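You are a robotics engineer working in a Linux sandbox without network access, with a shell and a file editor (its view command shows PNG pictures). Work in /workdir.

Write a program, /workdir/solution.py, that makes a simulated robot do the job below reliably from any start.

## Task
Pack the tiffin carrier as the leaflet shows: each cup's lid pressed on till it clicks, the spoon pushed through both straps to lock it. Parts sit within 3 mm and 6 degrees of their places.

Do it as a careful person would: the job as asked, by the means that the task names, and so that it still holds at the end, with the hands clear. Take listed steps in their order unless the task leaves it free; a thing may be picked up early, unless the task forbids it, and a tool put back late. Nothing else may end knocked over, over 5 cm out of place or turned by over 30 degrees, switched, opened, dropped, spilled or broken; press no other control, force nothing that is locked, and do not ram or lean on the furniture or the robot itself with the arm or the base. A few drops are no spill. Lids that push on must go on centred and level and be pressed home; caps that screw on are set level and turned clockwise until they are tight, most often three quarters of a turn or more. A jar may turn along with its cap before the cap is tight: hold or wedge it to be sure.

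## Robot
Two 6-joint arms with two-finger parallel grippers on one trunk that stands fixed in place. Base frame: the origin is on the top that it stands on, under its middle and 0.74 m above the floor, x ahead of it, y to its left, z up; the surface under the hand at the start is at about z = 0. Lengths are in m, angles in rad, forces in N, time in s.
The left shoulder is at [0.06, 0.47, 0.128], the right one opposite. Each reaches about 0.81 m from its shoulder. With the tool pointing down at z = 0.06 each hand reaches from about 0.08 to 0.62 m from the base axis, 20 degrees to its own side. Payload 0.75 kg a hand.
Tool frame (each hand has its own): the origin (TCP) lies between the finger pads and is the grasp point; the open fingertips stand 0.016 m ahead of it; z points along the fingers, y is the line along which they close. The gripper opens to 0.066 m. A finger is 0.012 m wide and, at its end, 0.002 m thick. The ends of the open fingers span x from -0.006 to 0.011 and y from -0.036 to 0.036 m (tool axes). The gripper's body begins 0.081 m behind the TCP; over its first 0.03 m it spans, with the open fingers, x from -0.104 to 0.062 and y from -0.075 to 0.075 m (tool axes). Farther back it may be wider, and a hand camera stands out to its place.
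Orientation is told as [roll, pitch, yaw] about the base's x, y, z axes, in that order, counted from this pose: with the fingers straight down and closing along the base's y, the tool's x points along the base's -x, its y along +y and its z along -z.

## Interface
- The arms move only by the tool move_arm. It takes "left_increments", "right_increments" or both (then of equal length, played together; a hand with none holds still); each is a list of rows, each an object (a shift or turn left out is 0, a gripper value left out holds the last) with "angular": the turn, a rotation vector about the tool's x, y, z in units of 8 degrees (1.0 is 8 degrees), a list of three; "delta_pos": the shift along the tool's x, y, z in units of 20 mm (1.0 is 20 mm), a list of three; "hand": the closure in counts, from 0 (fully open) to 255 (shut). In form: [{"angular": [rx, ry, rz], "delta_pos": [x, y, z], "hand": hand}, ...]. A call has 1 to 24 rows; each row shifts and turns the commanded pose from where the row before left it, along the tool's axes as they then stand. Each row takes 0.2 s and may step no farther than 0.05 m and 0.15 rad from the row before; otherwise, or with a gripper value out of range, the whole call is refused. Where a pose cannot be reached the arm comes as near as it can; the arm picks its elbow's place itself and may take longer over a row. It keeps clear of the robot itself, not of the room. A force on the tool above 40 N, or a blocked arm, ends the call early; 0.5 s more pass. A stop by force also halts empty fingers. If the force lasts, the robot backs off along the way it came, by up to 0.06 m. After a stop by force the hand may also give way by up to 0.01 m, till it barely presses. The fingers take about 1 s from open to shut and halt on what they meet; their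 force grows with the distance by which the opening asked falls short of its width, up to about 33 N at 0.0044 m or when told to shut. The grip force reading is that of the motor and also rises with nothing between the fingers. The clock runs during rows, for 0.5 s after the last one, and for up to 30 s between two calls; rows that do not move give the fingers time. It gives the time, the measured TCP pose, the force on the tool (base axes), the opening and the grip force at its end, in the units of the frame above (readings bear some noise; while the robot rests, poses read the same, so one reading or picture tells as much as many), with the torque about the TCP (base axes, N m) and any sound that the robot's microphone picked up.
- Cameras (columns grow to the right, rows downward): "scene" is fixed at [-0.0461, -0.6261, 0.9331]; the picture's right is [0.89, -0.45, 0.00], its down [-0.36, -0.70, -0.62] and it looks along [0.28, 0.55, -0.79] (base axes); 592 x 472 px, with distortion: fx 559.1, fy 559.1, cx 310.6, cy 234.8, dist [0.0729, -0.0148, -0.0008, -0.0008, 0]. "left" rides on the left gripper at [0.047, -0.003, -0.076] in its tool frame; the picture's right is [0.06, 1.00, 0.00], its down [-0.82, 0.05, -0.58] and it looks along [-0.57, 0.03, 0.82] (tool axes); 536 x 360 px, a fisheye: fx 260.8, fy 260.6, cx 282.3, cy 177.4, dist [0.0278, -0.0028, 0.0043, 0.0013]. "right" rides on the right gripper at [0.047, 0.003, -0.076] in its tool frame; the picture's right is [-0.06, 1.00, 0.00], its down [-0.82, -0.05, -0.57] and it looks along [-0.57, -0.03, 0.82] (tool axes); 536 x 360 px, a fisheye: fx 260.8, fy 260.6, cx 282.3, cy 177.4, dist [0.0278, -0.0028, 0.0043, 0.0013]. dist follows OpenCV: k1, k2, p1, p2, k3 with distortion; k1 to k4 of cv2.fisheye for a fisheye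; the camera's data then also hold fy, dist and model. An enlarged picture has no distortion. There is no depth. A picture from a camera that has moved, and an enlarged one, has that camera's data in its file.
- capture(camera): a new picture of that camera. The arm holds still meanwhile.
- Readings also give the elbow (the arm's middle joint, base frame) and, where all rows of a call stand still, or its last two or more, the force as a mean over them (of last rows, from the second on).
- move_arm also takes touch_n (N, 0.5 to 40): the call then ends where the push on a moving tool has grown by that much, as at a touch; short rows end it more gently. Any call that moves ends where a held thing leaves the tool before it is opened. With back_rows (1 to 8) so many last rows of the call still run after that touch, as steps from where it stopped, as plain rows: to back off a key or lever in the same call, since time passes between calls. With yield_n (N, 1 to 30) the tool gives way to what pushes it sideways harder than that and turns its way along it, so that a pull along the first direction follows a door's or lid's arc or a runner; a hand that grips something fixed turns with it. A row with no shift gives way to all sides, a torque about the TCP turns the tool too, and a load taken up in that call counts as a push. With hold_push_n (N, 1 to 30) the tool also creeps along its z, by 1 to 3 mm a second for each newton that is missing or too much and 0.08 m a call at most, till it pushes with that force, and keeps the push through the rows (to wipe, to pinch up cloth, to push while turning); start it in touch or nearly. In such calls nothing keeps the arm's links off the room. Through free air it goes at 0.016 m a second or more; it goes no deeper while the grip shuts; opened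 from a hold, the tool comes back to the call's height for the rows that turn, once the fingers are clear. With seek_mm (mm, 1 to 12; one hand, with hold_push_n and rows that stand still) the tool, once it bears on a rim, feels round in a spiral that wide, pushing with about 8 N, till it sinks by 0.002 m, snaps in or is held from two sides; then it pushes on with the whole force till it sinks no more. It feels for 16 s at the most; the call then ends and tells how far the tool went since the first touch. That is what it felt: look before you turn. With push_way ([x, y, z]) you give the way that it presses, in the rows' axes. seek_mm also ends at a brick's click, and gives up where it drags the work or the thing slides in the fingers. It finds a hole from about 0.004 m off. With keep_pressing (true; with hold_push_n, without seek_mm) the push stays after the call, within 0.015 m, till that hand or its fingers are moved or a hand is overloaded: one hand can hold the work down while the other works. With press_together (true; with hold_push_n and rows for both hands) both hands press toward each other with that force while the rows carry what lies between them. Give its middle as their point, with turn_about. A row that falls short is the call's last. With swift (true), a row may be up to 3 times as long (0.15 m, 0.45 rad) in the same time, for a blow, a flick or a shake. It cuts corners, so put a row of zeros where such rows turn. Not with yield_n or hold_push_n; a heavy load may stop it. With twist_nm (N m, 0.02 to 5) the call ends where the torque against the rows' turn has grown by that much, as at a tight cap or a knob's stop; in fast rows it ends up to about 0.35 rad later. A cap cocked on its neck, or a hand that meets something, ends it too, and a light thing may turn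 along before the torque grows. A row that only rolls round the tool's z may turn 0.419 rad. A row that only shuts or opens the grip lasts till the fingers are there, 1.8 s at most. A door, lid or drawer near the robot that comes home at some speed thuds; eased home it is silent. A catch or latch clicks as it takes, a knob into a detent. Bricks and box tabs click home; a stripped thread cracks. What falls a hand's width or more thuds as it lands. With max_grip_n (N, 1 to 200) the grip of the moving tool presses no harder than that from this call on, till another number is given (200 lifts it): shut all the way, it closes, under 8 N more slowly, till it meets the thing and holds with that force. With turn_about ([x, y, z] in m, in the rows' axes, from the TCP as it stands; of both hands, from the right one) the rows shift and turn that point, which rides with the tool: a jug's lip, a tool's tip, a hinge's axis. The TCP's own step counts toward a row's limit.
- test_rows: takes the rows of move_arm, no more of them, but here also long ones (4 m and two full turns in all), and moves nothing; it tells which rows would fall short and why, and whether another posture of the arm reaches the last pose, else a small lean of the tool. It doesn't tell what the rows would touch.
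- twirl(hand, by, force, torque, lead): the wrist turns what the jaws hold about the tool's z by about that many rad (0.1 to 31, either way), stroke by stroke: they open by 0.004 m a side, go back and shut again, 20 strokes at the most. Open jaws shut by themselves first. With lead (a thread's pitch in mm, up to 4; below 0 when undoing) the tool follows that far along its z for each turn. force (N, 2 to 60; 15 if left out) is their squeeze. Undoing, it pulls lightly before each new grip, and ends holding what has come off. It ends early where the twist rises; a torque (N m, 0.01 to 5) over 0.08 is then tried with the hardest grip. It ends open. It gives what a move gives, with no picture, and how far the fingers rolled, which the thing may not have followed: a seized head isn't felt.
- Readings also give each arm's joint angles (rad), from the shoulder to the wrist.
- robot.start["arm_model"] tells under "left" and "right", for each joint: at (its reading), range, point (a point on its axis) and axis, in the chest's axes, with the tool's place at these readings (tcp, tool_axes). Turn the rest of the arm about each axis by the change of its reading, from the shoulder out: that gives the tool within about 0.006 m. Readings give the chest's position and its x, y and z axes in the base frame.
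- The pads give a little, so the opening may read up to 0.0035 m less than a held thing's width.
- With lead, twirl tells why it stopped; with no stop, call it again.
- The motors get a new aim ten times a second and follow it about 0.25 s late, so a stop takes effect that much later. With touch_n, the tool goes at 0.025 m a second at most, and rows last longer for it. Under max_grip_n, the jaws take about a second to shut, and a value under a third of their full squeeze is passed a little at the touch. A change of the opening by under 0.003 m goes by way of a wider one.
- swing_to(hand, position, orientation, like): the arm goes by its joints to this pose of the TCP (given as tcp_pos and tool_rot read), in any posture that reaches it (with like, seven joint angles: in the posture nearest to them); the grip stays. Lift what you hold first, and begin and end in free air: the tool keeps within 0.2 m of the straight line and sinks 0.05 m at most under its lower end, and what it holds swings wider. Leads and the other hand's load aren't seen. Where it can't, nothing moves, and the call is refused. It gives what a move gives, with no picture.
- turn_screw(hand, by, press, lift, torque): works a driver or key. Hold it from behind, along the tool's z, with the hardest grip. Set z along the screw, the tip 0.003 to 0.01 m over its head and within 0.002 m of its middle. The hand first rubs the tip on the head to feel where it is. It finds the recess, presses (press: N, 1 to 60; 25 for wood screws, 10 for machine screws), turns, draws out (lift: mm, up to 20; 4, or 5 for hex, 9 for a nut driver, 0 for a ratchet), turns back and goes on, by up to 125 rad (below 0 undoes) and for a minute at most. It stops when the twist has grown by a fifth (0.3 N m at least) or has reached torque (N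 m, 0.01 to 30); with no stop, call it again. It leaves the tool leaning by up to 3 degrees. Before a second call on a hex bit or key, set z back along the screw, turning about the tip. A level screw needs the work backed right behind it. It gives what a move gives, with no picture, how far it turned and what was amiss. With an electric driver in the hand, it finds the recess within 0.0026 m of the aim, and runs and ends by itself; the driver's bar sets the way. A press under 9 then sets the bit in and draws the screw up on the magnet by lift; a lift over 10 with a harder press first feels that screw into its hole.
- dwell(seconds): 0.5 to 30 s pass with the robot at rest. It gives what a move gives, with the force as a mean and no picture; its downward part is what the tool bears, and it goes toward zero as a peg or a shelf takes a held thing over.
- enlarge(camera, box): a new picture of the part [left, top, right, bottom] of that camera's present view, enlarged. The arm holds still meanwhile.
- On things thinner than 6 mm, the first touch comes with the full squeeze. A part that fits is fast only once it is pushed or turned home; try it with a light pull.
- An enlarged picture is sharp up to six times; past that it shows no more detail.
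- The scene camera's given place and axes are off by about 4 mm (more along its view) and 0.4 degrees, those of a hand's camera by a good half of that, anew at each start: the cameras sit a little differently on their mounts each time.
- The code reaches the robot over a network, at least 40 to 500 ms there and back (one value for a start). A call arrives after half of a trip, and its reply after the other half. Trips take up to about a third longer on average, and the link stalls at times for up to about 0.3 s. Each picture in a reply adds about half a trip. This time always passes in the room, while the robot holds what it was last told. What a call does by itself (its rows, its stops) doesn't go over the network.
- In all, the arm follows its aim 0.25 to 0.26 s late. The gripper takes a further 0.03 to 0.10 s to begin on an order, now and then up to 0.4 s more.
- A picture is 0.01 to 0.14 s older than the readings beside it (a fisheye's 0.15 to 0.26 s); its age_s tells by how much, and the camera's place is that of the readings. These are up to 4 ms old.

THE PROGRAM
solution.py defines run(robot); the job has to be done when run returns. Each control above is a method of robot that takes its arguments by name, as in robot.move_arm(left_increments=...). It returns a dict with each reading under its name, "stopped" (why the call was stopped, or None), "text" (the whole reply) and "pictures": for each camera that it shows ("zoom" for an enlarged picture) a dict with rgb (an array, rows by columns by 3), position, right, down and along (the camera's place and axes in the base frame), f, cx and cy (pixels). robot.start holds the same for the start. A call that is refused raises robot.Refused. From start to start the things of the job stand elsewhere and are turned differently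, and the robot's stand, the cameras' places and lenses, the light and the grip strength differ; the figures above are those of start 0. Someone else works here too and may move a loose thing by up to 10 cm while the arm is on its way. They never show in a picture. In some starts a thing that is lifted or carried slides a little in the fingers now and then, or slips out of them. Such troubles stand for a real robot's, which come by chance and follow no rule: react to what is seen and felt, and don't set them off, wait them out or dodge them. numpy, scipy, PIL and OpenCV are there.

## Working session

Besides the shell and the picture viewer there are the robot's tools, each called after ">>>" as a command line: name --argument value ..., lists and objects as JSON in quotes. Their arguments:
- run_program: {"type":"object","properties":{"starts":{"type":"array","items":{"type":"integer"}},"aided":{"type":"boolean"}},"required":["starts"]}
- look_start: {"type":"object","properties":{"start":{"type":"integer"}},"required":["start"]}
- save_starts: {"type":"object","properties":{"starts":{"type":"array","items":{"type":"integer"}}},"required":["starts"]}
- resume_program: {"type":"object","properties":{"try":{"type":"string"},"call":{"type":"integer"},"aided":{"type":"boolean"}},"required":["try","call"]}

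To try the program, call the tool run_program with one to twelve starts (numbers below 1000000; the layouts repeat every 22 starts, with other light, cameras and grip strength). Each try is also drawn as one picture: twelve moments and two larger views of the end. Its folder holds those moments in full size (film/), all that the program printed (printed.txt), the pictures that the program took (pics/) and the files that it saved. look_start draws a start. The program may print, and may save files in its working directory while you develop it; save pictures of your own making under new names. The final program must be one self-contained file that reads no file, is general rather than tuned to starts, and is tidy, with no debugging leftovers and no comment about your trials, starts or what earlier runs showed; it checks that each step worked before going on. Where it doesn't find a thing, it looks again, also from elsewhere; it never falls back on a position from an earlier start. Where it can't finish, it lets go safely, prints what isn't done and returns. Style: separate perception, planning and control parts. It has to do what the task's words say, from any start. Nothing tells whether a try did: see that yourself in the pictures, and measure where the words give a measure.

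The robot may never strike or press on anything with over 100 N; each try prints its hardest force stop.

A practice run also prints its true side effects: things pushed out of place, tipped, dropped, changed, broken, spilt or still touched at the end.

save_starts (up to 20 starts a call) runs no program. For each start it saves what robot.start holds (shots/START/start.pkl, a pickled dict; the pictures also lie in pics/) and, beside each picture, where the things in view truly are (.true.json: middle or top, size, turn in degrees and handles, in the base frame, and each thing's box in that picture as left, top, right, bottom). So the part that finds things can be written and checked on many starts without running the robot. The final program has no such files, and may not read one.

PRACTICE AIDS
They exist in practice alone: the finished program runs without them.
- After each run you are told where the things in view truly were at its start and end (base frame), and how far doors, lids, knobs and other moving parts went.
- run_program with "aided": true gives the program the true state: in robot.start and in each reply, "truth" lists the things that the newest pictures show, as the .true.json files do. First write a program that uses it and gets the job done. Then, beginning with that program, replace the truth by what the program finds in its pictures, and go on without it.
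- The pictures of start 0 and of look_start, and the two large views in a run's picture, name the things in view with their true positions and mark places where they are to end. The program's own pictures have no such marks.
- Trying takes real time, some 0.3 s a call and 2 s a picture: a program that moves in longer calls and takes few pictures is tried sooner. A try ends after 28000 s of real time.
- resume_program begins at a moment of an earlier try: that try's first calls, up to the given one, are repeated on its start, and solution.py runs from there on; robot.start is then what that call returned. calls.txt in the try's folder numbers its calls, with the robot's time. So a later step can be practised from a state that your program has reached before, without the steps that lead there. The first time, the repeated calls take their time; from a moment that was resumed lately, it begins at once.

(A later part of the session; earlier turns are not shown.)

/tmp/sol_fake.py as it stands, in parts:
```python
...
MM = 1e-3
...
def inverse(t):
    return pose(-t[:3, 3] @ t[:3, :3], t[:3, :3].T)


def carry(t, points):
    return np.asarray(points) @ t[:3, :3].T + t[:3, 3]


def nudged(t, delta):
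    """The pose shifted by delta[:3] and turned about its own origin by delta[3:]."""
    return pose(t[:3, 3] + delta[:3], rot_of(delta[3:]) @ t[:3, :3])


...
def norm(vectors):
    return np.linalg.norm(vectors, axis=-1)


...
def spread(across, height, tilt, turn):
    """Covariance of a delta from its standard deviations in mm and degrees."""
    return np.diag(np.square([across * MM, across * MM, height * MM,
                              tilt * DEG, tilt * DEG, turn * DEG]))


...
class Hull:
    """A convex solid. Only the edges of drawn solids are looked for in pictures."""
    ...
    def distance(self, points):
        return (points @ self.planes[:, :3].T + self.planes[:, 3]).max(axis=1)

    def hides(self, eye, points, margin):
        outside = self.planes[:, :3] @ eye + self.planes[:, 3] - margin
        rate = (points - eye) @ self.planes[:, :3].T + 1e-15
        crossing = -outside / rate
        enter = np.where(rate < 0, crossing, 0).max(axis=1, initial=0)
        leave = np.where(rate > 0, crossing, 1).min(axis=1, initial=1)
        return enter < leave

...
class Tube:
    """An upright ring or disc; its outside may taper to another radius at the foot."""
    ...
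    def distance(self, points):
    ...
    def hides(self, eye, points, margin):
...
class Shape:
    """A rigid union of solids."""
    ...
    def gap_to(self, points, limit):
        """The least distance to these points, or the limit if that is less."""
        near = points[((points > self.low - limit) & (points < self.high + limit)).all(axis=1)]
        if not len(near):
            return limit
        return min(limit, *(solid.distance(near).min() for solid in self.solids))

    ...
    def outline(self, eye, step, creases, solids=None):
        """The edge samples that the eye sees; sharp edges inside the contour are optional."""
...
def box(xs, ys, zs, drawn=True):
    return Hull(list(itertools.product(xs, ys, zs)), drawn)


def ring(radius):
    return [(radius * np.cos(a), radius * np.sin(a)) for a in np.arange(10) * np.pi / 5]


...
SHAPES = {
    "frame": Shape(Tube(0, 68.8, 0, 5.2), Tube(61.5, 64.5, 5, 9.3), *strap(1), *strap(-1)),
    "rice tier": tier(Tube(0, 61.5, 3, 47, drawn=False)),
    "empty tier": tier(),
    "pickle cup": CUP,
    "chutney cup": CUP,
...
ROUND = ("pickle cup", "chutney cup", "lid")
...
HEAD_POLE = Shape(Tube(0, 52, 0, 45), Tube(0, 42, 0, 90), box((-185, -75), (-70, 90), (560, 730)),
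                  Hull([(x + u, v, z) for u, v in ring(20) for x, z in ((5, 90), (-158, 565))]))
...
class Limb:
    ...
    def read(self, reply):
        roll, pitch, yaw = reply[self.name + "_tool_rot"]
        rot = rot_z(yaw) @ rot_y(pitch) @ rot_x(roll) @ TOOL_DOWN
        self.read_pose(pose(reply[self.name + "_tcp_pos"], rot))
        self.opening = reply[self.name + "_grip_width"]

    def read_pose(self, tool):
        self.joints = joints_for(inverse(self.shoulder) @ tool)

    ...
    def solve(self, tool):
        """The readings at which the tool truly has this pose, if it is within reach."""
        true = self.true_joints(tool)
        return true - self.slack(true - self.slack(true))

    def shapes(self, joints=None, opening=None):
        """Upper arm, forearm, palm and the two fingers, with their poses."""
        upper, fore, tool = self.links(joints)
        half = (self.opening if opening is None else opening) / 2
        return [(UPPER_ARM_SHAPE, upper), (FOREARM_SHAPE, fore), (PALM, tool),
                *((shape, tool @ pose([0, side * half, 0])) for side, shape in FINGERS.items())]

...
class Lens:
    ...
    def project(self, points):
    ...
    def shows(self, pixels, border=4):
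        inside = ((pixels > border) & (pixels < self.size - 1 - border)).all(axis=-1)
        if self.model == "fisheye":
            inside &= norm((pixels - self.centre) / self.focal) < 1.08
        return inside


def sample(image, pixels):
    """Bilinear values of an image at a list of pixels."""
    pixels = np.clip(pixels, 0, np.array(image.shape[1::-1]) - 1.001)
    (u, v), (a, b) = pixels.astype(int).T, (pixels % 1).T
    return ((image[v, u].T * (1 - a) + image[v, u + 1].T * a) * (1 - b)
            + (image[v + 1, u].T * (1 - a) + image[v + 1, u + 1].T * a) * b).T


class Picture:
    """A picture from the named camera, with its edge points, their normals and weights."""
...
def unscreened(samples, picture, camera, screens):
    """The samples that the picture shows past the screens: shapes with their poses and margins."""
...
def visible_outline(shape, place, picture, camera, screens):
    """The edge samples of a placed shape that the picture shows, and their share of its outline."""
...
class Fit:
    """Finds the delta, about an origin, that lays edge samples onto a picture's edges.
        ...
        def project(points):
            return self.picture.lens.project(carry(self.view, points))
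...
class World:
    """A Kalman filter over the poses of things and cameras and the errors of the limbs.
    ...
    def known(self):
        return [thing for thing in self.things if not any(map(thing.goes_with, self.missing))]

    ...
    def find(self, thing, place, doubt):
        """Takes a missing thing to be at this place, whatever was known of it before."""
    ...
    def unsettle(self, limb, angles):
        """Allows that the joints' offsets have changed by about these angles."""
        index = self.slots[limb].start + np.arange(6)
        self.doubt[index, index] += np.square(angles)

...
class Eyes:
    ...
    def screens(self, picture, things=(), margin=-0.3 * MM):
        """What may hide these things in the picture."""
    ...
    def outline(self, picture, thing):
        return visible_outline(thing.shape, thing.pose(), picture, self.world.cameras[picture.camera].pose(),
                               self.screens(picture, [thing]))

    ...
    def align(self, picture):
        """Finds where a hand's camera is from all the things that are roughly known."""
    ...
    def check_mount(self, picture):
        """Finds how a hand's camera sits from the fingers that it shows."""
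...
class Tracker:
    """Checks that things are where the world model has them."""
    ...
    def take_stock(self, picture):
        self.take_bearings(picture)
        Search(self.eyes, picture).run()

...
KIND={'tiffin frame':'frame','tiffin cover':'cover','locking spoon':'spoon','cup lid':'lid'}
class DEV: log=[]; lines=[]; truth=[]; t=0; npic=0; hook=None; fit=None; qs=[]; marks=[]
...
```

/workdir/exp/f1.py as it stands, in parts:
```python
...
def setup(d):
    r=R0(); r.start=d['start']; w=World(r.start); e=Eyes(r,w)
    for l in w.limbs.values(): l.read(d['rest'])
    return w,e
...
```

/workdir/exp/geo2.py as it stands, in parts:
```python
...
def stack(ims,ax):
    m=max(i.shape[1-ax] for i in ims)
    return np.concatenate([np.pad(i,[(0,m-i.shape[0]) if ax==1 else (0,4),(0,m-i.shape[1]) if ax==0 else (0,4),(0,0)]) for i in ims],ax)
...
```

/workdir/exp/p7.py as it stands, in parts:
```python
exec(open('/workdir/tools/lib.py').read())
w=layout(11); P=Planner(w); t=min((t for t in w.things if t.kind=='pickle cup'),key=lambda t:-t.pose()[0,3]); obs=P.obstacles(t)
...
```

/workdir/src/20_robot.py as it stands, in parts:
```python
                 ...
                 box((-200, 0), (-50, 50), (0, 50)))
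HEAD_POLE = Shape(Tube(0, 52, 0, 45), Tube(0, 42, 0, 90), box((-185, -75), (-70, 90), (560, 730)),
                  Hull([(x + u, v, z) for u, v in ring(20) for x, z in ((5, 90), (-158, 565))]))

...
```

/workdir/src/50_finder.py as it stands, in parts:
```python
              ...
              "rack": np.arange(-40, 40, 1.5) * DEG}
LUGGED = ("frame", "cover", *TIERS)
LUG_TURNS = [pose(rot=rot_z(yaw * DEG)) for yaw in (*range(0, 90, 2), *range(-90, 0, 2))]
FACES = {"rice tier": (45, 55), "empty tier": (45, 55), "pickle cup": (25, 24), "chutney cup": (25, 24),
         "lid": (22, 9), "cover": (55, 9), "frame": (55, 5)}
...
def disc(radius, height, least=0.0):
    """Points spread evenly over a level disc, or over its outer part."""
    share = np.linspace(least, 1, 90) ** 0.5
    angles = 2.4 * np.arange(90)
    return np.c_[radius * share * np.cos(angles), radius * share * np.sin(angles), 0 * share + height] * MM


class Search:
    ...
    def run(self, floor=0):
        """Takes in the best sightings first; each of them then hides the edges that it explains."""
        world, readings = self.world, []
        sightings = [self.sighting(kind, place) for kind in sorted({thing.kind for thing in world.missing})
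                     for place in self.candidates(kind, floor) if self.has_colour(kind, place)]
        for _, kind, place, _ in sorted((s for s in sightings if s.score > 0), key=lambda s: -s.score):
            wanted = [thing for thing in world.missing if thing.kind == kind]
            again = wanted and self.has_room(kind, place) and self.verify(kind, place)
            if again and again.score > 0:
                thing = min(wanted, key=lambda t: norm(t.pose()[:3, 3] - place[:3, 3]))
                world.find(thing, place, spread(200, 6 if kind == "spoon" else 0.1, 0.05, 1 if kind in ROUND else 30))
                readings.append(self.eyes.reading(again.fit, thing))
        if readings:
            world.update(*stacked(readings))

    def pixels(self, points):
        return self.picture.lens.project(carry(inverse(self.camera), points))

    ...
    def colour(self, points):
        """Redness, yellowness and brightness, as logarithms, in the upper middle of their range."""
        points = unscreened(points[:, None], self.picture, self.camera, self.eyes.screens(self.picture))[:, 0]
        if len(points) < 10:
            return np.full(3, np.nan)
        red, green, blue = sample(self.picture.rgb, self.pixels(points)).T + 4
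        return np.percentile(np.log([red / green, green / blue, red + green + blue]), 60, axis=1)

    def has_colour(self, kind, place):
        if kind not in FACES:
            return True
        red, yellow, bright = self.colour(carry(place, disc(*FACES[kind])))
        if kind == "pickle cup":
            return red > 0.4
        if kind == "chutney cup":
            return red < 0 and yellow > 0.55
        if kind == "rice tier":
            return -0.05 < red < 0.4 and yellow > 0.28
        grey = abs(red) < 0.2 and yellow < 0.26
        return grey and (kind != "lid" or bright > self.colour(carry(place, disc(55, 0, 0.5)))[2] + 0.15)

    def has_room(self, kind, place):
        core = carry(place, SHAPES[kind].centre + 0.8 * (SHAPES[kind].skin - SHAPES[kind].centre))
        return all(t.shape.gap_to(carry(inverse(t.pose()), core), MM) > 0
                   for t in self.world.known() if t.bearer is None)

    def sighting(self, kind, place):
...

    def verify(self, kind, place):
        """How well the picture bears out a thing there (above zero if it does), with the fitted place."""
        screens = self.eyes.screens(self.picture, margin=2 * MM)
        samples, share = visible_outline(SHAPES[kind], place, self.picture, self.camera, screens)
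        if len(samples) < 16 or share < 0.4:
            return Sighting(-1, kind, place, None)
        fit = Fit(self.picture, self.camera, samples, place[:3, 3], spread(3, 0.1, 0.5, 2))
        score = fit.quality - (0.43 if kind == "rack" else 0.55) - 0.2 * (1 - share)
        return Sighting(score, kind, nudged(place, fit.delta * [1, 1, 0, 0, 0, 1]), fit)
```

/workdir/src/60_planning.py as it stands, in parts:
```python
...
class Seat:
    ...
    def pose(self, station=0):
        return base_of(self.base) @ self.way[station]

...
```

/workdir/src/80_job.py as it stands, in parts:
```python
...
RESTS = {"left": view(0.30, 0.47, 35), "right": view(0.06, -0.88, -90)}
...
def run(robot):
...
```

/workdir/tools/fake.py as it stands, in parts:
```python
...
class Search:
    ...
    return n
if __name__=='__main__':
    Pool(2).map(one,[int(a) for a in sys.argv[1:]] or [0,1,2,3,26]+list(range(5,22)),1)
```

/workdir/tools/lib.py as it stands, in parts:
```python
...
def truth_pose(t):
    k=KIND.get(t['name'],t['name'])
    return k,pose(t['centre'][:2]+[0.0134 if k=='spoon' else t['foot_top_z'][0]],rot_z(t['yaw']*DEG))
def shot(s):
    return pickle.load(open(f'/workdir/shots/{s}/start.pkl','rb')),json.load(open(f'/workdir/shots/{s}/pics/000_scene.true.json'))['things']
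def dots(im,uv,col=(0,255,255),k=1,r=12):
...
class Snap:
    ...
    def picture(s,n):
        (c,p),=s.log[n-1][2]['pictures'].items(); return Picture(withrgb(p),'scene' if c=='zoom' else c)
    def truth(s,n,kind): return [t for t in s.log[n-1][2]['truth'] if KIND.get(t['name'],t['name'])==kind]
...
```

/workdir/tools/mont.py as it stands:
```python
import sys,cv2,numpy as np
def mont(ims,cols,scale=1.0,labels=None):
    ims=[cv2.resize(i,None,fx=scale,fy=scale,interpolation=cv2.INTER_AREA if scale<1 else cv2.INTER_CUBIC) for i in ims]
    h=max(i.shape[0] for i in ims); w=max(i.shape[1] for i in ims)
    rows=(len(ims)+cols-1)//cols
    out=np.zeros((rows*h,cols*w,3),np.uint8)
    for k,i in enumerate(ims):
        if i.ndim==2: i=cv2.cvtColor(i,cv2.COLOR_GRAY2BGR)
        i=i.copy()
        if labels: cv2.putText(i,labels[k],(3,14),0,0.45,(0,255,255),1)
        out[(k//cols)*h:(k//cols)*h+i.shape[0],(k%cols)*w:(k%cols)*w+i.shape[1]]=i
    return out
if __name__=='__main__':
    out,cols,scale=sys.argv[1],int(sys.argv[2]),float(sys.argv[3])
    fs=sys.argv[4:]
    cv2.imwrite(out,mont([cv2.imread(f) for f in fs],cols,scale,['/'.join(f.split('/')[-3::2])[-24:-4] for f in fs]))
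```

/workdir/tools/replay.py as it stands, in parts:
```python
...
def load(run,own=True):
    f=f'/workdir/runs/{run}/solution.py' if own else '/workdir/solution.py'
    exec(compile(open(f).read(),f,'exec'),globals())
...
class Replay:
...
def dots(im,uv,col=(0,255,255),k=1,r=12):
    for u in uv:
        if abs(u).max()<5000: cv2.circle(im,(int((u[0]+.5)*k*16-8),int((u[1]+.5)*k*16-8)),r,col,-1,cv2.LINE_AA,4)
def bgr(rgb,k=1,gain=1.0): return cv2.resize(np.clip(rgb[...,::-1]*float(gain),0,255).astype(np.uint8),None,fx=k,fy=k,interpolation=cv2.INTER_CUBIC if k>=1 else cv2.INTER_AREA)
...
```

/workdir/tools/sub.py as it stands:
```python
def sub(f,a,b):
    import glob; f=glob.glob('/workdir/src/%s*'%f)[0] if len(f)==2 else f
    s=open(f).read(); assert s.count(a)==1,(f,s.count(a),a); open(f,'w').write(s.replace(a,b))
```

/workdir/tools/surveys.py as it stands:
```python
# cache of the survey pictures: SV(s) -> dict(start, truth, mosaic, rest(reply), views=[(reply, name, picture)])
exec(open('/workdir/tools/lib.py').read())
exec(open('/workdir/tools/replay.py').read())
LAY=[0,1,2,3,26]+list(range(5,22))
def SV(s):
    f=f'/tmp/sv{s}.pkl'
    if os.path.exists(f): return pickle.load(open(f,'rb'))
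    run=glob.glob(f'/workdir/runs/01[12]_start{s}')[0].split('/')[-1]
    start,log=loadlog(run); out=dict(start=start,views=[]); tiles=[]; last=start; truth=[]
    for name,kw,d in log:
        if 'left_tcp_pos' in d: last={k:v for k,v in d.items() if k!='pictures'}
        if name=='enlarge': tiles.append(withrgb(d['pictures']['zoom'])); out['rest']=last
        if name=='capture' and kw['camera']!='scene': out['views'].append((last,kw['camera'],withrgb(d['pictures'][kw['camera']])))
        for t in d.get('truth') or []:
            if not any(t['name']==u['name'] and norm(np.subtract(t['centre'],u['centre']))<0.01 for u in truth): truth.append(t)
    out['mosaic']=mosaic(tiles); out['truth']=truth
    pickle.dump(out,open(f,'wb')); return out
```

```bash
cd /workdir && export OMP_NUM_THREADS=1 OPENBLAS_NUM_THREADS=1 && cat tools/snap.py; cat > exp/q2.py <<'EOF'
import sys
exec(open('/workdir/tools/replay.py').read()); load('017_start66')
from multiprocessing import Pool
IM=[]; W=[]
_t=Tracker.take_stock
def t(s,pic):
    _t(s,pic)
    if len(DEV.log) in W:
        k=536/pic.rgb.shape[1]*(1.15); im=bgr(pic.rgb,k,min(2.5,220/np.percentile(pic.rgb,98)))
        for th in s.world.known():
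            o=s.eyes.outline(pic,th)[0][::3]; dots(im,pic.lens.project(carry(inverse(s.world.cameras[pic.camera].pose()),o[:,0])),(255,0,255),k,6)
        IM.append(im); print(len(DEV.log),[(th.kind[:5],*(th.pose()[:2,3]*1e3).round().astype(int).tolist()) for th in s.world.known()] if len(DEV.log)==W[-1] else '')
Tracker.take_stock=t
def one(a):
    W[:]=a[1]; IM.clear(); DEV.log=[]; DEV.lines=[]
    try: run(Replay(f'017_start{a[0]}',max(W)))
    except Halt: pass
    return list(IM)
cv2.imwrite('/tmp/a.png',mont(sum(Pool(2).map(one,[(66,[14]),(47,[14,28,31])],1),[]),2))
EOF
python3 exp/q2.py
```

```text
# snap.py RUN: replays a try with its own program and stores the world model at every picture -> /tmp/snap_RUN.pkl
import sys
exec(open('/workdir/tools/replay.py').read())
name=sys.argv[1]; load(name); S={}; K={}
_i=Handler.__init__
def g(s,*a): _i(s,*a); K['H']=s
Handler.__init__=g
def state():
    w=K['H'].world; items=list(w.slots); ix=lambda x: None if x is None else items.index(x)
    return dict(doubt=w.doubt.astype(np.float64),things=[ix(t) for t in w.things],missing=[ix(t) for t in w.missing],clutter=[(s is not SPOON_REST,p) for s,p in w.clutter],ground=w.ground.points[w.ground.vertices],
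      items=[(x.errors,x.joints,x.opening) if isinstance(x,Limb) else (x.local,ix(x.bearer)) for x in items],seat=K.get('seat'))
_w=Tracker.watch
def w(s,limb,thing,seat):
    items=list(s.world.slots); K['seat']=(items.index(limb),items.index(thing),seat.base and items.index(seat.base),seat.way)
    r=_w(s,limb,thing,seat); K['seat']=None; return r
Tracker.watch=w
class R(Replay):
    def test_rows(s,**k): return {"text":""}
    def __getattr__(s,n):
        if n in('capture','enlarge') or s.log[s.i-1][0] in('capture','enlarge'): S[s.i]=state()
        return Replay.__getattr__(s,n)
R.__name__='Replay'
try: run(R(name))
except Halt: pass
pickle.dump(S,open(f'/tmp/snap_{name}.pkl','wb')); print(name,len(S),max(S))
14 [('lid', 191, -115), ('lid', 101, -259), ('pickl', 83, -140), ('empty', 546, 532), ('pickl', 155, 5), ('pickl', 148, 116), ('lid', 240, 6), ('chutn', 346, -162), ('empty', 330, 337), ('chutn', 409, -69), ('rice ', 144, 312), ('chutn', 438, 20), ('frame', 370, 160), ('spoon', -110, -293), ('cover', 320, 516)]
```

View /tmp/a.png

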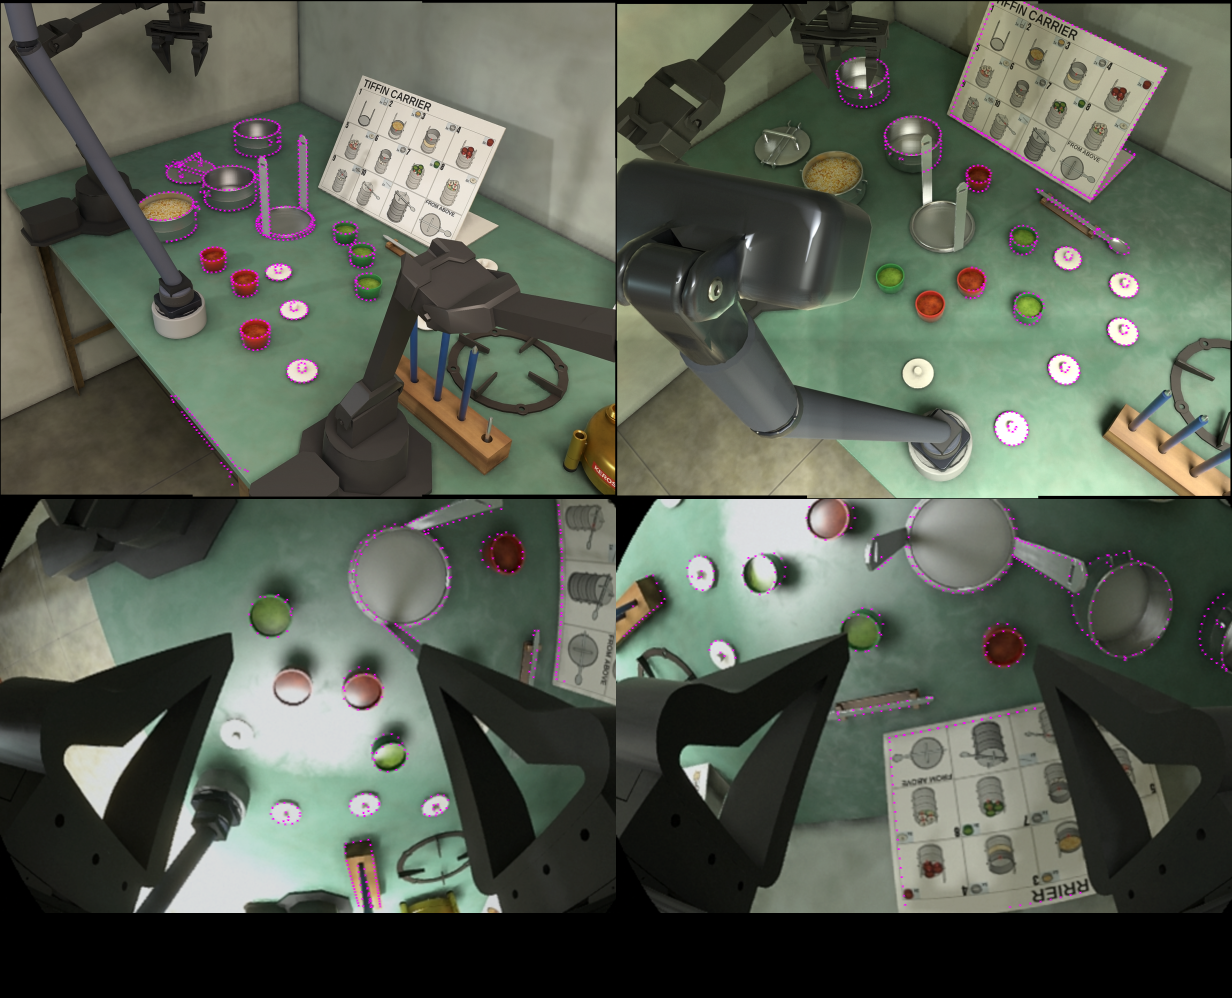

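```bash
cd /workdir && export OMP_NUM_THREADS=1 OPENBLAS_NUM_THREADS=1 && cat > exp/q3.py <<'EOF'
exec(open('/workdir/tools/lib.py').read())
ST={}
for s in range(40):
    if os.path.exists(f'/workdir/shots/{s}/start.pkl'): ST[s]=shot(s)[0]
for f in glob.glob('/workdir/runs/01[67]_*/log.pkl'): ST[int(f.split('start')[1].split('/')[0])]=pickle.load(open(f,'rb'))[0]
if __name__=='__main__':
    g=np.array([[x,y,z] for x in np.linspace(.15,.5,8) for y in np.linspace(0,.35,8) for z in (.05,.2)])
    out=[]
    for s,st in sorted(ST.items()):
        w=World(st); eye=w.cameras['scene'].pose()[:3,3]; l=w.limbs['right']
        h=np.any([sh.hides(carry(inverse(p),eye),carry(inverse(p),g),0) for sh,p in l.shapes(l.solve(RESTS['right']))],axis=0).mean()
        out.append('%d:%s a%.0f h%.0f'%(s,str((eye*100).round().astype(int).tolist()).replace(' ',''),h*100,100*HEAD_POLE.hides(eye,g,0).mean()))
    print(' '.join(out))
    ims=[];L=[]
    for s,st in sorted(ST.items()):
        pic=Picture(st['pictures']['scene'],'scene'); V=inverse(pic.read_pose); c=pic.lens.project(carry(V,np.array([[-.11,0,.64]])))
        if pic.lens.shows(c,20)[0]:
            im=bgr(pic.rgb,1,1.6); o=HEAD_POLE.outline(pic.read_pose[:3,3],.004,True); dots(im,pic.lens.project(carry(V,o[:,0])),(0,255,255),1,8); ims.append(im[:380,:330]); L.append(str(s))
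    print(L); cv2.imwrite('/tmp/a.png',mont(ims[-10:],5,.9,L[-10:]))
EOF
python3 exp/q3.py
```

```text
0:[-5,-63,93] a0 h0 1:[19,-66,92] a0 h0 2:[-33,-44,85] a0 h0 3:[-53,-42,88] a0 h12 5:[-1,-46,104] a0 h0 6:[-12,-56,91] a0 h0 7:[-39,-47,83] a0 h1 8:[-17,-40,132] a0 h0 9:[-2,-38,89] a0 h0 10:[-14,-57,87] a0 h0 11:[-6,-16,97] a0 h0 12:[-26,-63,80] a0 h0 13:[-8,-41,101] a0 h0 14:[-50,-90,123] a0 h0 15:[1,-46,104] a0 h0 16:[-34,-43,90] a0 h2 17:[19,-82,68] a0 h0 18:[-22,-60,84] a0 h0 19:[-10,-44,101] a0 h0 20:[-6,-60,83] a0 h0 21:[-22,-101,156] a0 h0 22:[-28,-53,90] a0 h0 23:[12,-59,95] a0 h0 24:[-63,-120,105] a0 h0 25:[-12,-17,91] a0 h0 26:[-9,-27,97] a0 h0 27:[5,-67,88] a0 h0 28:[-28,-53,82] a0 h0 29:[-21,-48,97] a0 h0 30:[-31,-39,71] a0 h0 31:[-37,-53,160] a0 h2 32:[-19,-40,97] a0 h0 33:[6,31,115] a0 h0 34:[-51,-67,115] a0 h2 35:[-27,-51,83] a0 h0 36:[-10,-44,128] a0 h0 37:[-45,-68,110] a0 h1 38:[-4,-36,84] a0 h0 39:[-1,-45,102] a0 h0 44:[-17,-59,91] a0 h0 45:[-27,-132,114] a0 h0 47:[-18,-14,89] a0 h29 51:[-34,-46,89] a0 h0 56:[-22,-46,100] a0 h0 57:[2,-48,101] a0 h0 61:[14,-71,83] a0 h0 62:[-38,-51,129] a0 h5 63:[-34,-63,122] a0 h0 64:[-8,-63,127] a0 h0 65:[-31,-85,107] a0 h0 66:[-42,-97,87] a0 h0
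['3', '8', '11', '12', '14', '16', '21', '24', '25', '26', '31', '34', '36', '37', '45', '47', '51', '56', '62', '63', '65']
```

View /tmp/a.png

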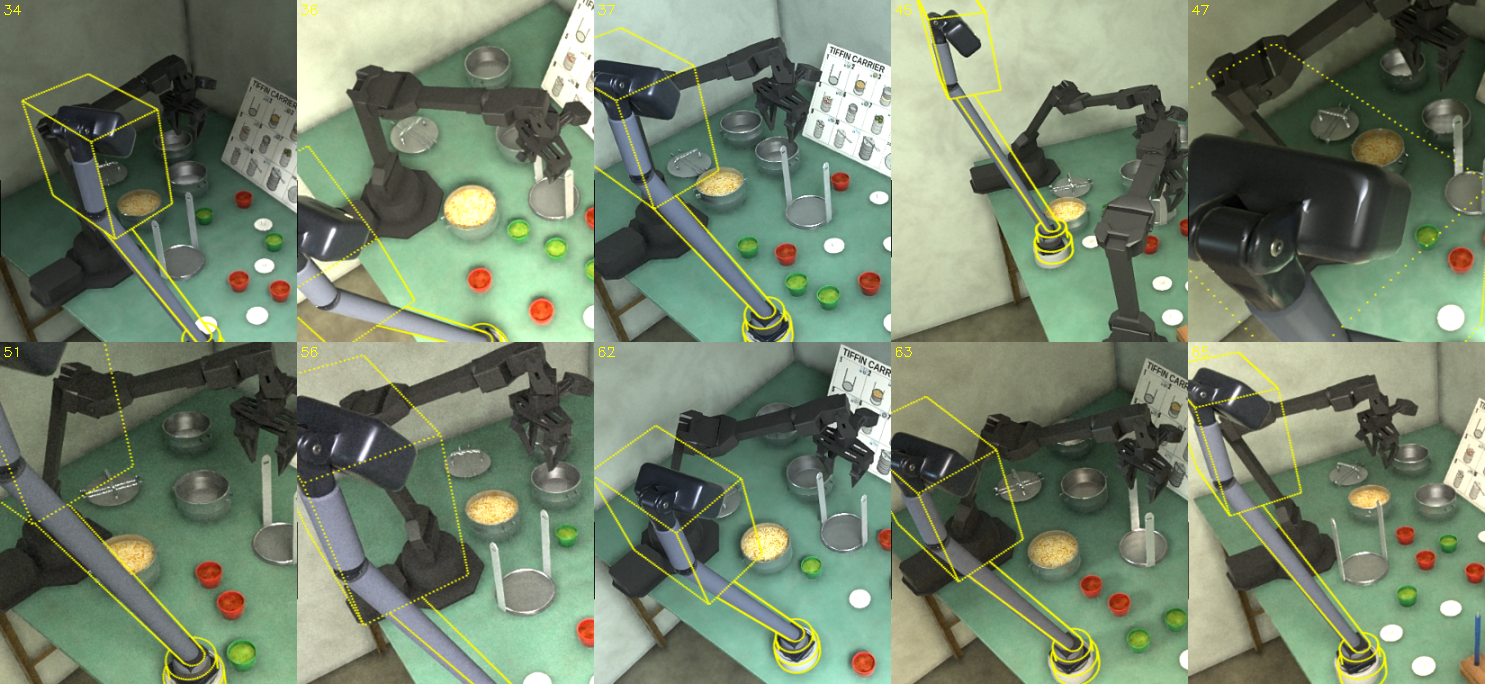

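```bash
cd /workdir && export OMP_NUM_THREADS=1 OPENBLAS_NUM_THREADS=1 && cat > exp/q4.py <<'EOF'
__name__='x'; exec(open('/workdir/exp/q3.py').read())
g=np.stack(np.meshgrid(np.arange(-200,-60,4),np.arange(-90,100,4),np.arange(570,750,4),indexing='ij'),-1).reshape(-1,3)*1e-3
yes=np.zeros(len(g)); n=np.zeros(len(g))
for s in [3,8,11,12,14,16,21,24,25,26,31,34,36,37,45,47,51,56,62,63,65]:
    pic=Picture(ST[s]['pictures']['scene'],'scene'); px=pic.lens.project(carry(inverse(pic.read_pose),g)); ok=pic.lens.shows(px,1)
    f=cv2.GaussianBlur(pic.rgb.astype(np.float32),(0,0),1.2)+2; m=(f[...,2]>f[...,1]*1.03).astype(np.uint8); m=cv2.morphologyEx(m,cv2.MORPH_CLOSE,np.ones((15,15))).astype(np.float32)
    m=np.maximum(m,(f.max(2)<28)*1.)
    n+=ok; yes+=ok*(sample(m,px)>.5)
k=g[(n>4)&(yes>=.85*n)]*1e3
for z in range(570,750,12):
    r=k[abs(k[:,2]-z)<1]
    if len(r): o=r[abs(r[:,1])>30]; print(z,'x',r[:,0].min(),r[:,0].max(),'y',r[:,1].min(),r[:,1].max(),'outer x',(o[:,0].min(),o[:,0].max()) if len(o) else '')
EOF
python3 exp/q4.py | sed 's/np.float64//g'
```

```text
570 x -160.0 -160.0 y 2.0 2.0 outer x 
582 x -164.0 -160.0 y -6.0 10.0 outer x 
594 x -168.0 -152.0 y -18.000000000000004 30.0 outer x 
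606 x -164.0 -152.0 y -18.000000000000004 22.0 outer x 
618 x -168.0 -112.0 y -14.0 82.0 outer x ((-112.0), (-112.0))
630 x -160.0 -104.00000000000001 y -6.0 90.0 outer x ((-120.0), (-104.00000000000001))
642 x -160.0 -104.00000000000001 y -10.0 94.0 outer x ((-144.00000000000003), (-104.00000000000001))
654 x -164.0 -104.00000000000001 y -6.0 98.0 outer x ((-144.00000000000003), (-104.00000000000001))
666 x -164.0 -104.00000000000001 y -14.0 94.0 outer x ((-148.0), (-104.00000000000001))
678 x -160.0 -112.0 y -22.0 82.0 outer x ((-156.0), (-112.0))
690 x -160.0 -112.0 y -6.0 70.0 outer x ((-160.0), (-112.0))
702 x -168.0 -108.0 y -42.0 54.0 outer x ((-168.0), (-116.0))
714 x -168.0 -112.0 y -46.0 26.000000000000004 outer x ((-168.0), (-160.0))
726 x -172.0 -124.0 y -58.0 6.0 outer x ((-172.0), (-172.0))
738 x -132.0 -132.0 y -34.0 -34.0 outer x ((-132.0), (-132.0))
```

```bash
cd /workdir && export OMP_NUM_THREADS=1 OPENBLAS_NUM_THREADS=1 && python3 - <<'EOF'
exec(open('tools/sub.py').read())
sub('20','''HEAD_POLE = Shape(Tube(0, 52, 0, 45), Tube(0, 42, 0, 90), box((-185, -75), (-70, 90), (560, 730)),
                  Hull([(x + u, v, z) for u, v in ring(20) for x, z in ((5, 90), (-158, 565))]))''',
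'''HEAD_POLE = Shape(Tube(0, 52, 0, 45), Tube(0, 42, 0, 90), box((-180, -140), (-20, 20), (560, 715)),
                  Hull([(x + u, v, z) for u, v in ring(20) for x, z in ((5, 90), (-158, 565))]),
                  Hull([(x, y, z) for x, z in ((-155, 680), (-130, 708), (-92, 676), (-116, 648))
                        for y in (-62, 62)]))''')
EOF
python3 exp/q3.py > /dev/null
```

```text
(no output)
```

View /tmp/a.png

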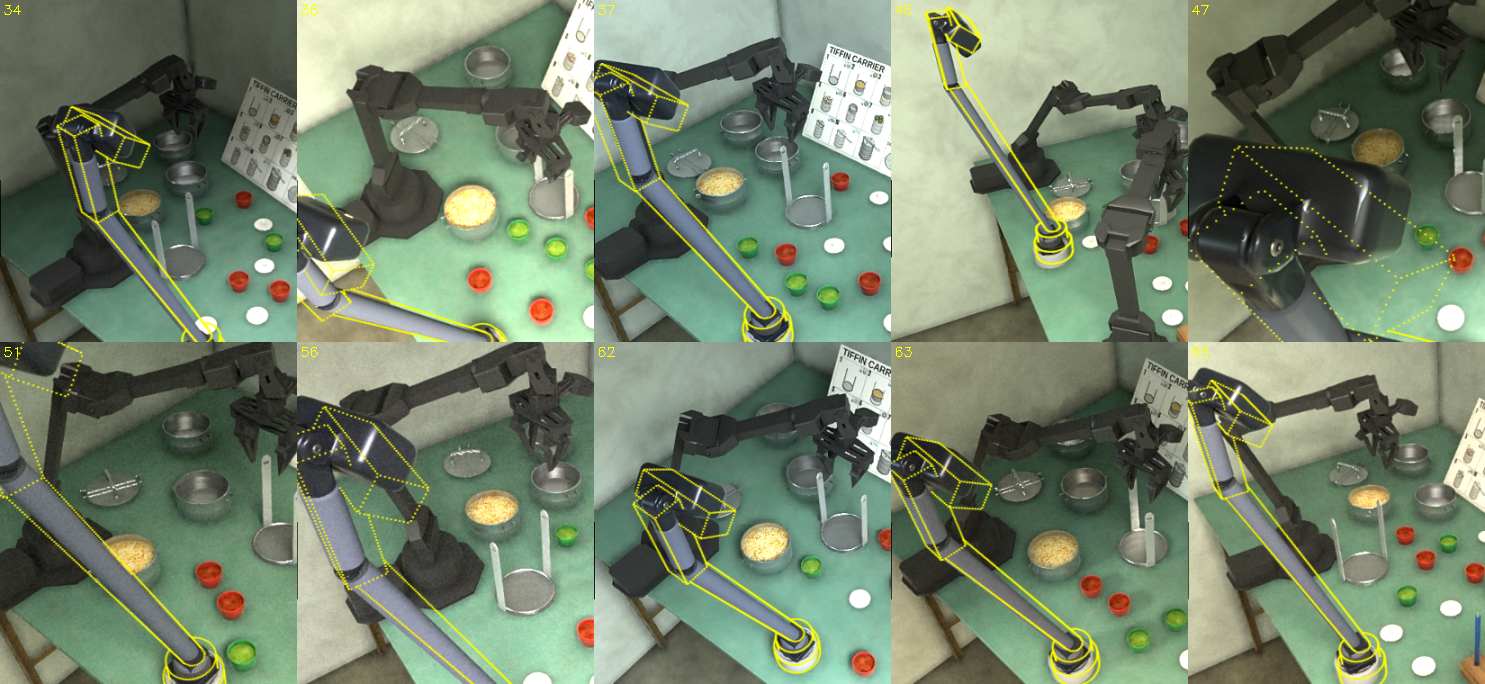

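```bash
cd /workdir && export OMP_NUM_THREADS=1 OPENBLAS_NUM_THREADS=1 && sed -i 's/for y in (-62, 62)\]))/for y in (-38, 86)]))/' src/20_robot.py && sed -i "s#runs/01\[12\]_start{s}')\[0\]#runs/01[1267]_start{s}')[0]#; s#    for name,kw,d in log:#    for name,kw,d in log[:{47:70,56:21,65:21,66:24}.get(s,999)]:#; s#if name=='enlarge': tiles#if name=='enlarge' and len(tiles)<9: tiles#" tools/surveys.py && cat > exp/q5.py <<'EOF'
exec(open('/workdir/exp/f1.py').read().split("def one")[0])
def one(s):
    d=SV(s); w,e=setup(d); T=Tracker(e); out=[]
    def feats(pic,k):
        T.take_stock(pic); S=Search(e,pic); tr=[truth_pose(t) for t in d['truth'] if KIND.get(t['name'],t['name']) in FACES]
        off=[(t.pose()[:3,3],t.pose()[:3,3]-P[:3,3]) for t in w.known() for kk,P in tr if kk==t.kind and distance(t,P)<.025]
        places=[(t.kind,t.pose()) for t in w.known() if t.kind in FACES]
        for kk,P in tr:
            if all(norm(p[:3,3]-P[:3,3])>.025 for _,p in places): places.append((kk,pose(min(off,key=lambda o:norm(o[0]-P[:3,3]))[1])@P))
        for kk,P in places:
            scr=e.screens(pic,[t for t in w.known() if distance(t,P)<.01])
            o,share=visible_outline(SHAPES[kk],P,pic,S.camera,scr)
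            if share<.6 or len(o)<25: continue
            f=Fit(pic,S.camera,o,P[:3,3],spread(3,.1,.5,2))
            if f.quality<.45: continue
            pts=unscreened(carry(nudged(P,f.delta),disc(*FACES[kk]))[:,None],pic,S.camera,scr)[:,0]
            out_=unscreened(carry(nudged(P,f.delta),disc(55,0,.5))[:,None],pic,S.camera,scr)[:,0]
            if len(pts)>10: out.append((s,k,kk,f.quality,sample(pic.rgb,S.pixels(pts))+4,sample(pic.rgb,S.pixels(out_))+4))
    feats(Picture(d['mosaic'],'scene'),-1)
    for k,(rep,name,data) in enumerate(d['views']):
        for l in w.limbs.values(): l.read(rep); w.unsettle(l,np.full(6,.002))
        pic=Picture(data,name); e.check_mount(pic); e.align(pic); feats(pic,k)
    return out
pickle.dump(sum(Pool(2).map(one,LAY+[44,45,51,57,61,62,63,64,47,56,65,66],1),[]),open('/tmp/col.pkl','wb'))
EOF
time python3 exp/q5.py && cat > exp/q6.py <<'EOF'
import pickle,numpy as np
np.set_printoptions(precision=2,suppress=True,linewidth=200)
D=pickle.load(open('/tmp/col.pkl','rb'))
for kind in sorted({d[2] for d in D}):
    X=[d for d in D if d[2]==kind]; print(kind,len(X),'q',np.percentile([d[3] for d in X],[2,10,50]))
    F={'red60':lambda r,g,b:np.percentile(np.log(r/g),60),'red90':lambda r,g,b:np.percentile(np.log(r/g),90),'yel60':lambda r,g,b:np.percentile(np.log(g/b),60),'yel90':lambda r,g,b:np.percentile(np.log(g/b),90)}
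    print('   ',*['%s %s'%(n,np.percentile([f(*d[4].T) for d in X],[0,1,5,50,95,99,100])) for n,f in F.items()],sep='\n    ')
    if kind=='lid': print('    bright',np.percentile([np.log(np.percentile(d[4].sum(1),60)/np.percentile(d[5].sum(1),60)) for d in X if len(d[5])>5],[0,1,2,5,50]))
EOF
python3 exp/q6.py | grep -v '^ *$'
```

```text
chutney cup 284 q [0.62 0.71 0.87]
    red60 [-0.56 -0.47 -0.36 -0.24 -0.11 -0.03  0.  ]
    red90 [-0.39 -0.37 -0.3  -0.21 -0.04 -0.    0.01]
    yel60 [0.11 0.15 0.33 0.96 1.1  1.13 1.16]
    yel90 [0.19 0.27 0.55 1.05 1.2  1.24 1.25]
cover 80 q [0.61 0.63 0.73]
    red60 [-0.12 -0.11 -0.1  -0.03  0.01  0.03  0.03]
    red90 [-0.11 -0.1  -0.08 -0.01  0.04  0.04  0.05]
    yel60 [0.03 0.03 0.04 0.12 0.18 0.22 0.22]
    yel90 [0.04 0.05 0.06 0.14 0.21 0.24 0.24]
empty tier 149 q [0.55 0.6  0.78]
    red60 [-0.1  -0.09 -0.08 -0.01  0.04  0.06  0.06]
    red90 [-0.07 -0.07 -0.06  0.    0.06  0.07  0.07]
    yel60 [-0.02 -0.01  0.02  0.12  0.21  0.23  0.24]
    yel90 [0.   0.01 0.05 0.15 0.24 0.27 0.29]
frame 89 q [0.6  0.63 0.75]
    red60 [-0.11 -0.1  -0.08 -0.02  0.04  0.07  0.08]
    red90 [-0.09 -0.08 -0.07 -0.    0.05  0.09  0.11]
    yel60 [-0.01 -0.    0.01  0.1   0.17  0.19  0.19]
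    yel90 [0.02 0.02 0.04 0.11 0.2  0.2  0.22]
lid 582 q [0.73 0.8  0.9 ]
    red60 [-0.1  -0.1  -0.05  0.03  0.08  0.1   0.11]
    red90 [-0.1  -0.09 -0.04  0.03  0.09  0.11  0.12]
    yel60 [-0.02 -0.    0.01  0.11  0.17  0.21  0.23]
    yel90 [0.   0.01 0.03 0.12 0.19 0.22 0.24]
    bright [0.   0.12 0.16 0.29 0.63]
pickle cup 280 q [0.66 0.74 0.87]
    red60 [-0.01  0.1   0.3   0.97  1.11  1.14  1.2 ]
    red90 [0.03 0.21 0.49 1.14 1.32 1.36 1.39]
    yel60 [0.   0.02 0.09 0.6  0.81 0.88 0.89]
    yel90 [0.01 0.07 0.19 0.76 1.03 1.14 1.18]
rice tier 74 q [0.51 0.63 0.83]
    red60 [0.   0.03 0.05 0.14 0.18 0.21 0.22]
    red90 [0.   0.06 0.1  0.2  0.27 0.3  0.3 ]
    yel60 [0.01 0.12 0.27 0.49 0.59 0.6  0.61]
    yel90 [0.1  0.18 0.33 0.63 0.85 0.88 0.91]
real	4m1.963s
user	7m45.094s
sys	0m2.383s
```

```bash
cd /workdir && export OMP_NUM_THREADS=1 OPENBLAS_NUM_THREADS=1 && python3 - <<'EOF'
exec(open('tools/sub.py').read())
sub('50','''        """Redness, yellowness and brightness, as logarithms, in the upper middle of their range."""''','''        """Redness, yellowness and brightness, as logarithms; glare leaves only a part in full colour."""''')
sub('50','''        return np.percentile(np.log([red / green, green / blue, red + green + blue]), 60, axis=1)''',
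'''        return np.log([*np.percentile([red / green, green / blue], 90, axis=1), np.median(red + green + blue)])''')
sub('50','return red > 0.4','return red > 0.2')
sub('50','red < 0 and yellow > 0.55','red < 0 and yellow > 0.32')
sub('50','-0.05 < red < 0.4 and yellow > 0.28','0 < red < 0.45 and yellow > 0.34')
sub('50','abs(red) < 0.2 and yellow < 0.26','abs(red) < 0.17 and yellow < 0.3')
sub('50','''            again = wanted and self.has_room(kind, place) and self.verify(kind, place)
            if again and again.score > 0:
''','''            rivals = self.rivals(kind, place)
            again = wanted and all(t.kind == IN_GLARE.get(kind) for t in rivals) and self.verify(kind, place, rivals)
            if again and again.score > 0:
                world.missing += rivals
''')
sub('50','''                world.find(thing, place, spread(200, 6 if kind == "spoon" else 0.1, 0.05, 1 if kind in ROUND else 30))
''','''                height, tilt = (6, 2) if kind == "spoon" else (0.1, 0.05)
                world.find(thing, place, spread(200, height, tilt, 1 if kind in ROUND else 30))
''')
sub('50','''    def has_room(self, kind, place):
        core = carry(place, SHAPES[kind].centre + 0.8 * (SHAPES[kind].skin - SHAPES[kind].centre))
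        return all(t.shape.gap_to(carry(inverse(t.pose()), core), MM) > 0
                   for t in self.world.known() if t.bearer is None)
''','''    def rivals(self, kind, place):
        """The known things that leave no room for this one."""
        core = carry(place, SHAPES[kind].centre + 0.8 * (SHAPES[kind].skin - SHAPES[kind].centre))
        return [thing for thing in self.world.known()
                if thing.bearer is None and thing.shape.gap_to(carry(inverse(thing.pose()), core), MM) <= 0]
''')
sub('50','''    def verify(self, kind, place):''','''    def verify(self, kind, place, rivals=()):''')
sub('50','self.eyes.screens(self.picture, margin=2 * MM)','self.eyes.screens(self.picture, rivals, 2 * MM)')
sub('50','''        score = fit.quality - (0.43''','''        telling = fit.hits[carry(inverse(place), samples[:, 0])[:, 0] > (41 * MM if kind == "spoon" else -1)]
        quality = min(fit.quality, 1.2 * telling.sum() / max(20, len(telling)))
        score = quality - (0.43''')
sub('50','LUGGED = ','IN_GLARE = {"rice tier": "empty tier", "pickle cup": "lid", "chutney cup": "lid"}\nLUGGED = ')
EOF
sed -n 32,58p src/50_finder.py
```

```text
    return np.c_[radius * share * np.cos(angles), radius * share * np.sin(angles), 0 * share + height] * MM


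class Search:
    """Looks for the missing things in one picture."""

    def __init__(self, eyes, picture):
        self.eyes, self.world, self.picture = eyes, eyes.world, picture
        self.camera = self.world.cameras[picture.camera].pose()

    def run(self, floor=0):
        """Takes in the best sightings first; each of them then hides the edges that it explains."""
        world, readings = self.world, []
        sightings = [self.sighting(kind, place) for kind in sorted({thing.kind for thing in world.missing})
                     for place in self.candidates(kind, floor) if self.has_colour(kind, place)]
        for _, kind, place, _ in sorted((s for s in sightings if s.score > 0), key=lambda s: -s.score):
            wanted = [thing for thing in world.missing if thing.kind == kind]
            rivals = self.rivals(kind, place)
            again = wanted and all(t.kind == IN_GLARE.get(kind) for t in rivals) and self.verify(kind, place, rivals)
            if again and again.score > 0:
                world.missing += rivals
                thing = min(wanted, key=lambda t: norm(t.pose()[:3, 3] - place[:3, 3]))
                height, tilt = (6, 2) if kind == "spoon" else (0.1, 0.05)
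                world.find(thing, place, spread(200, height, tilt, 1 if kind in ROUND else 30))
                readings.append(self.eyes.reading(again.fit, thing))
        if readings:
            world.update(*stacked(readings))
```

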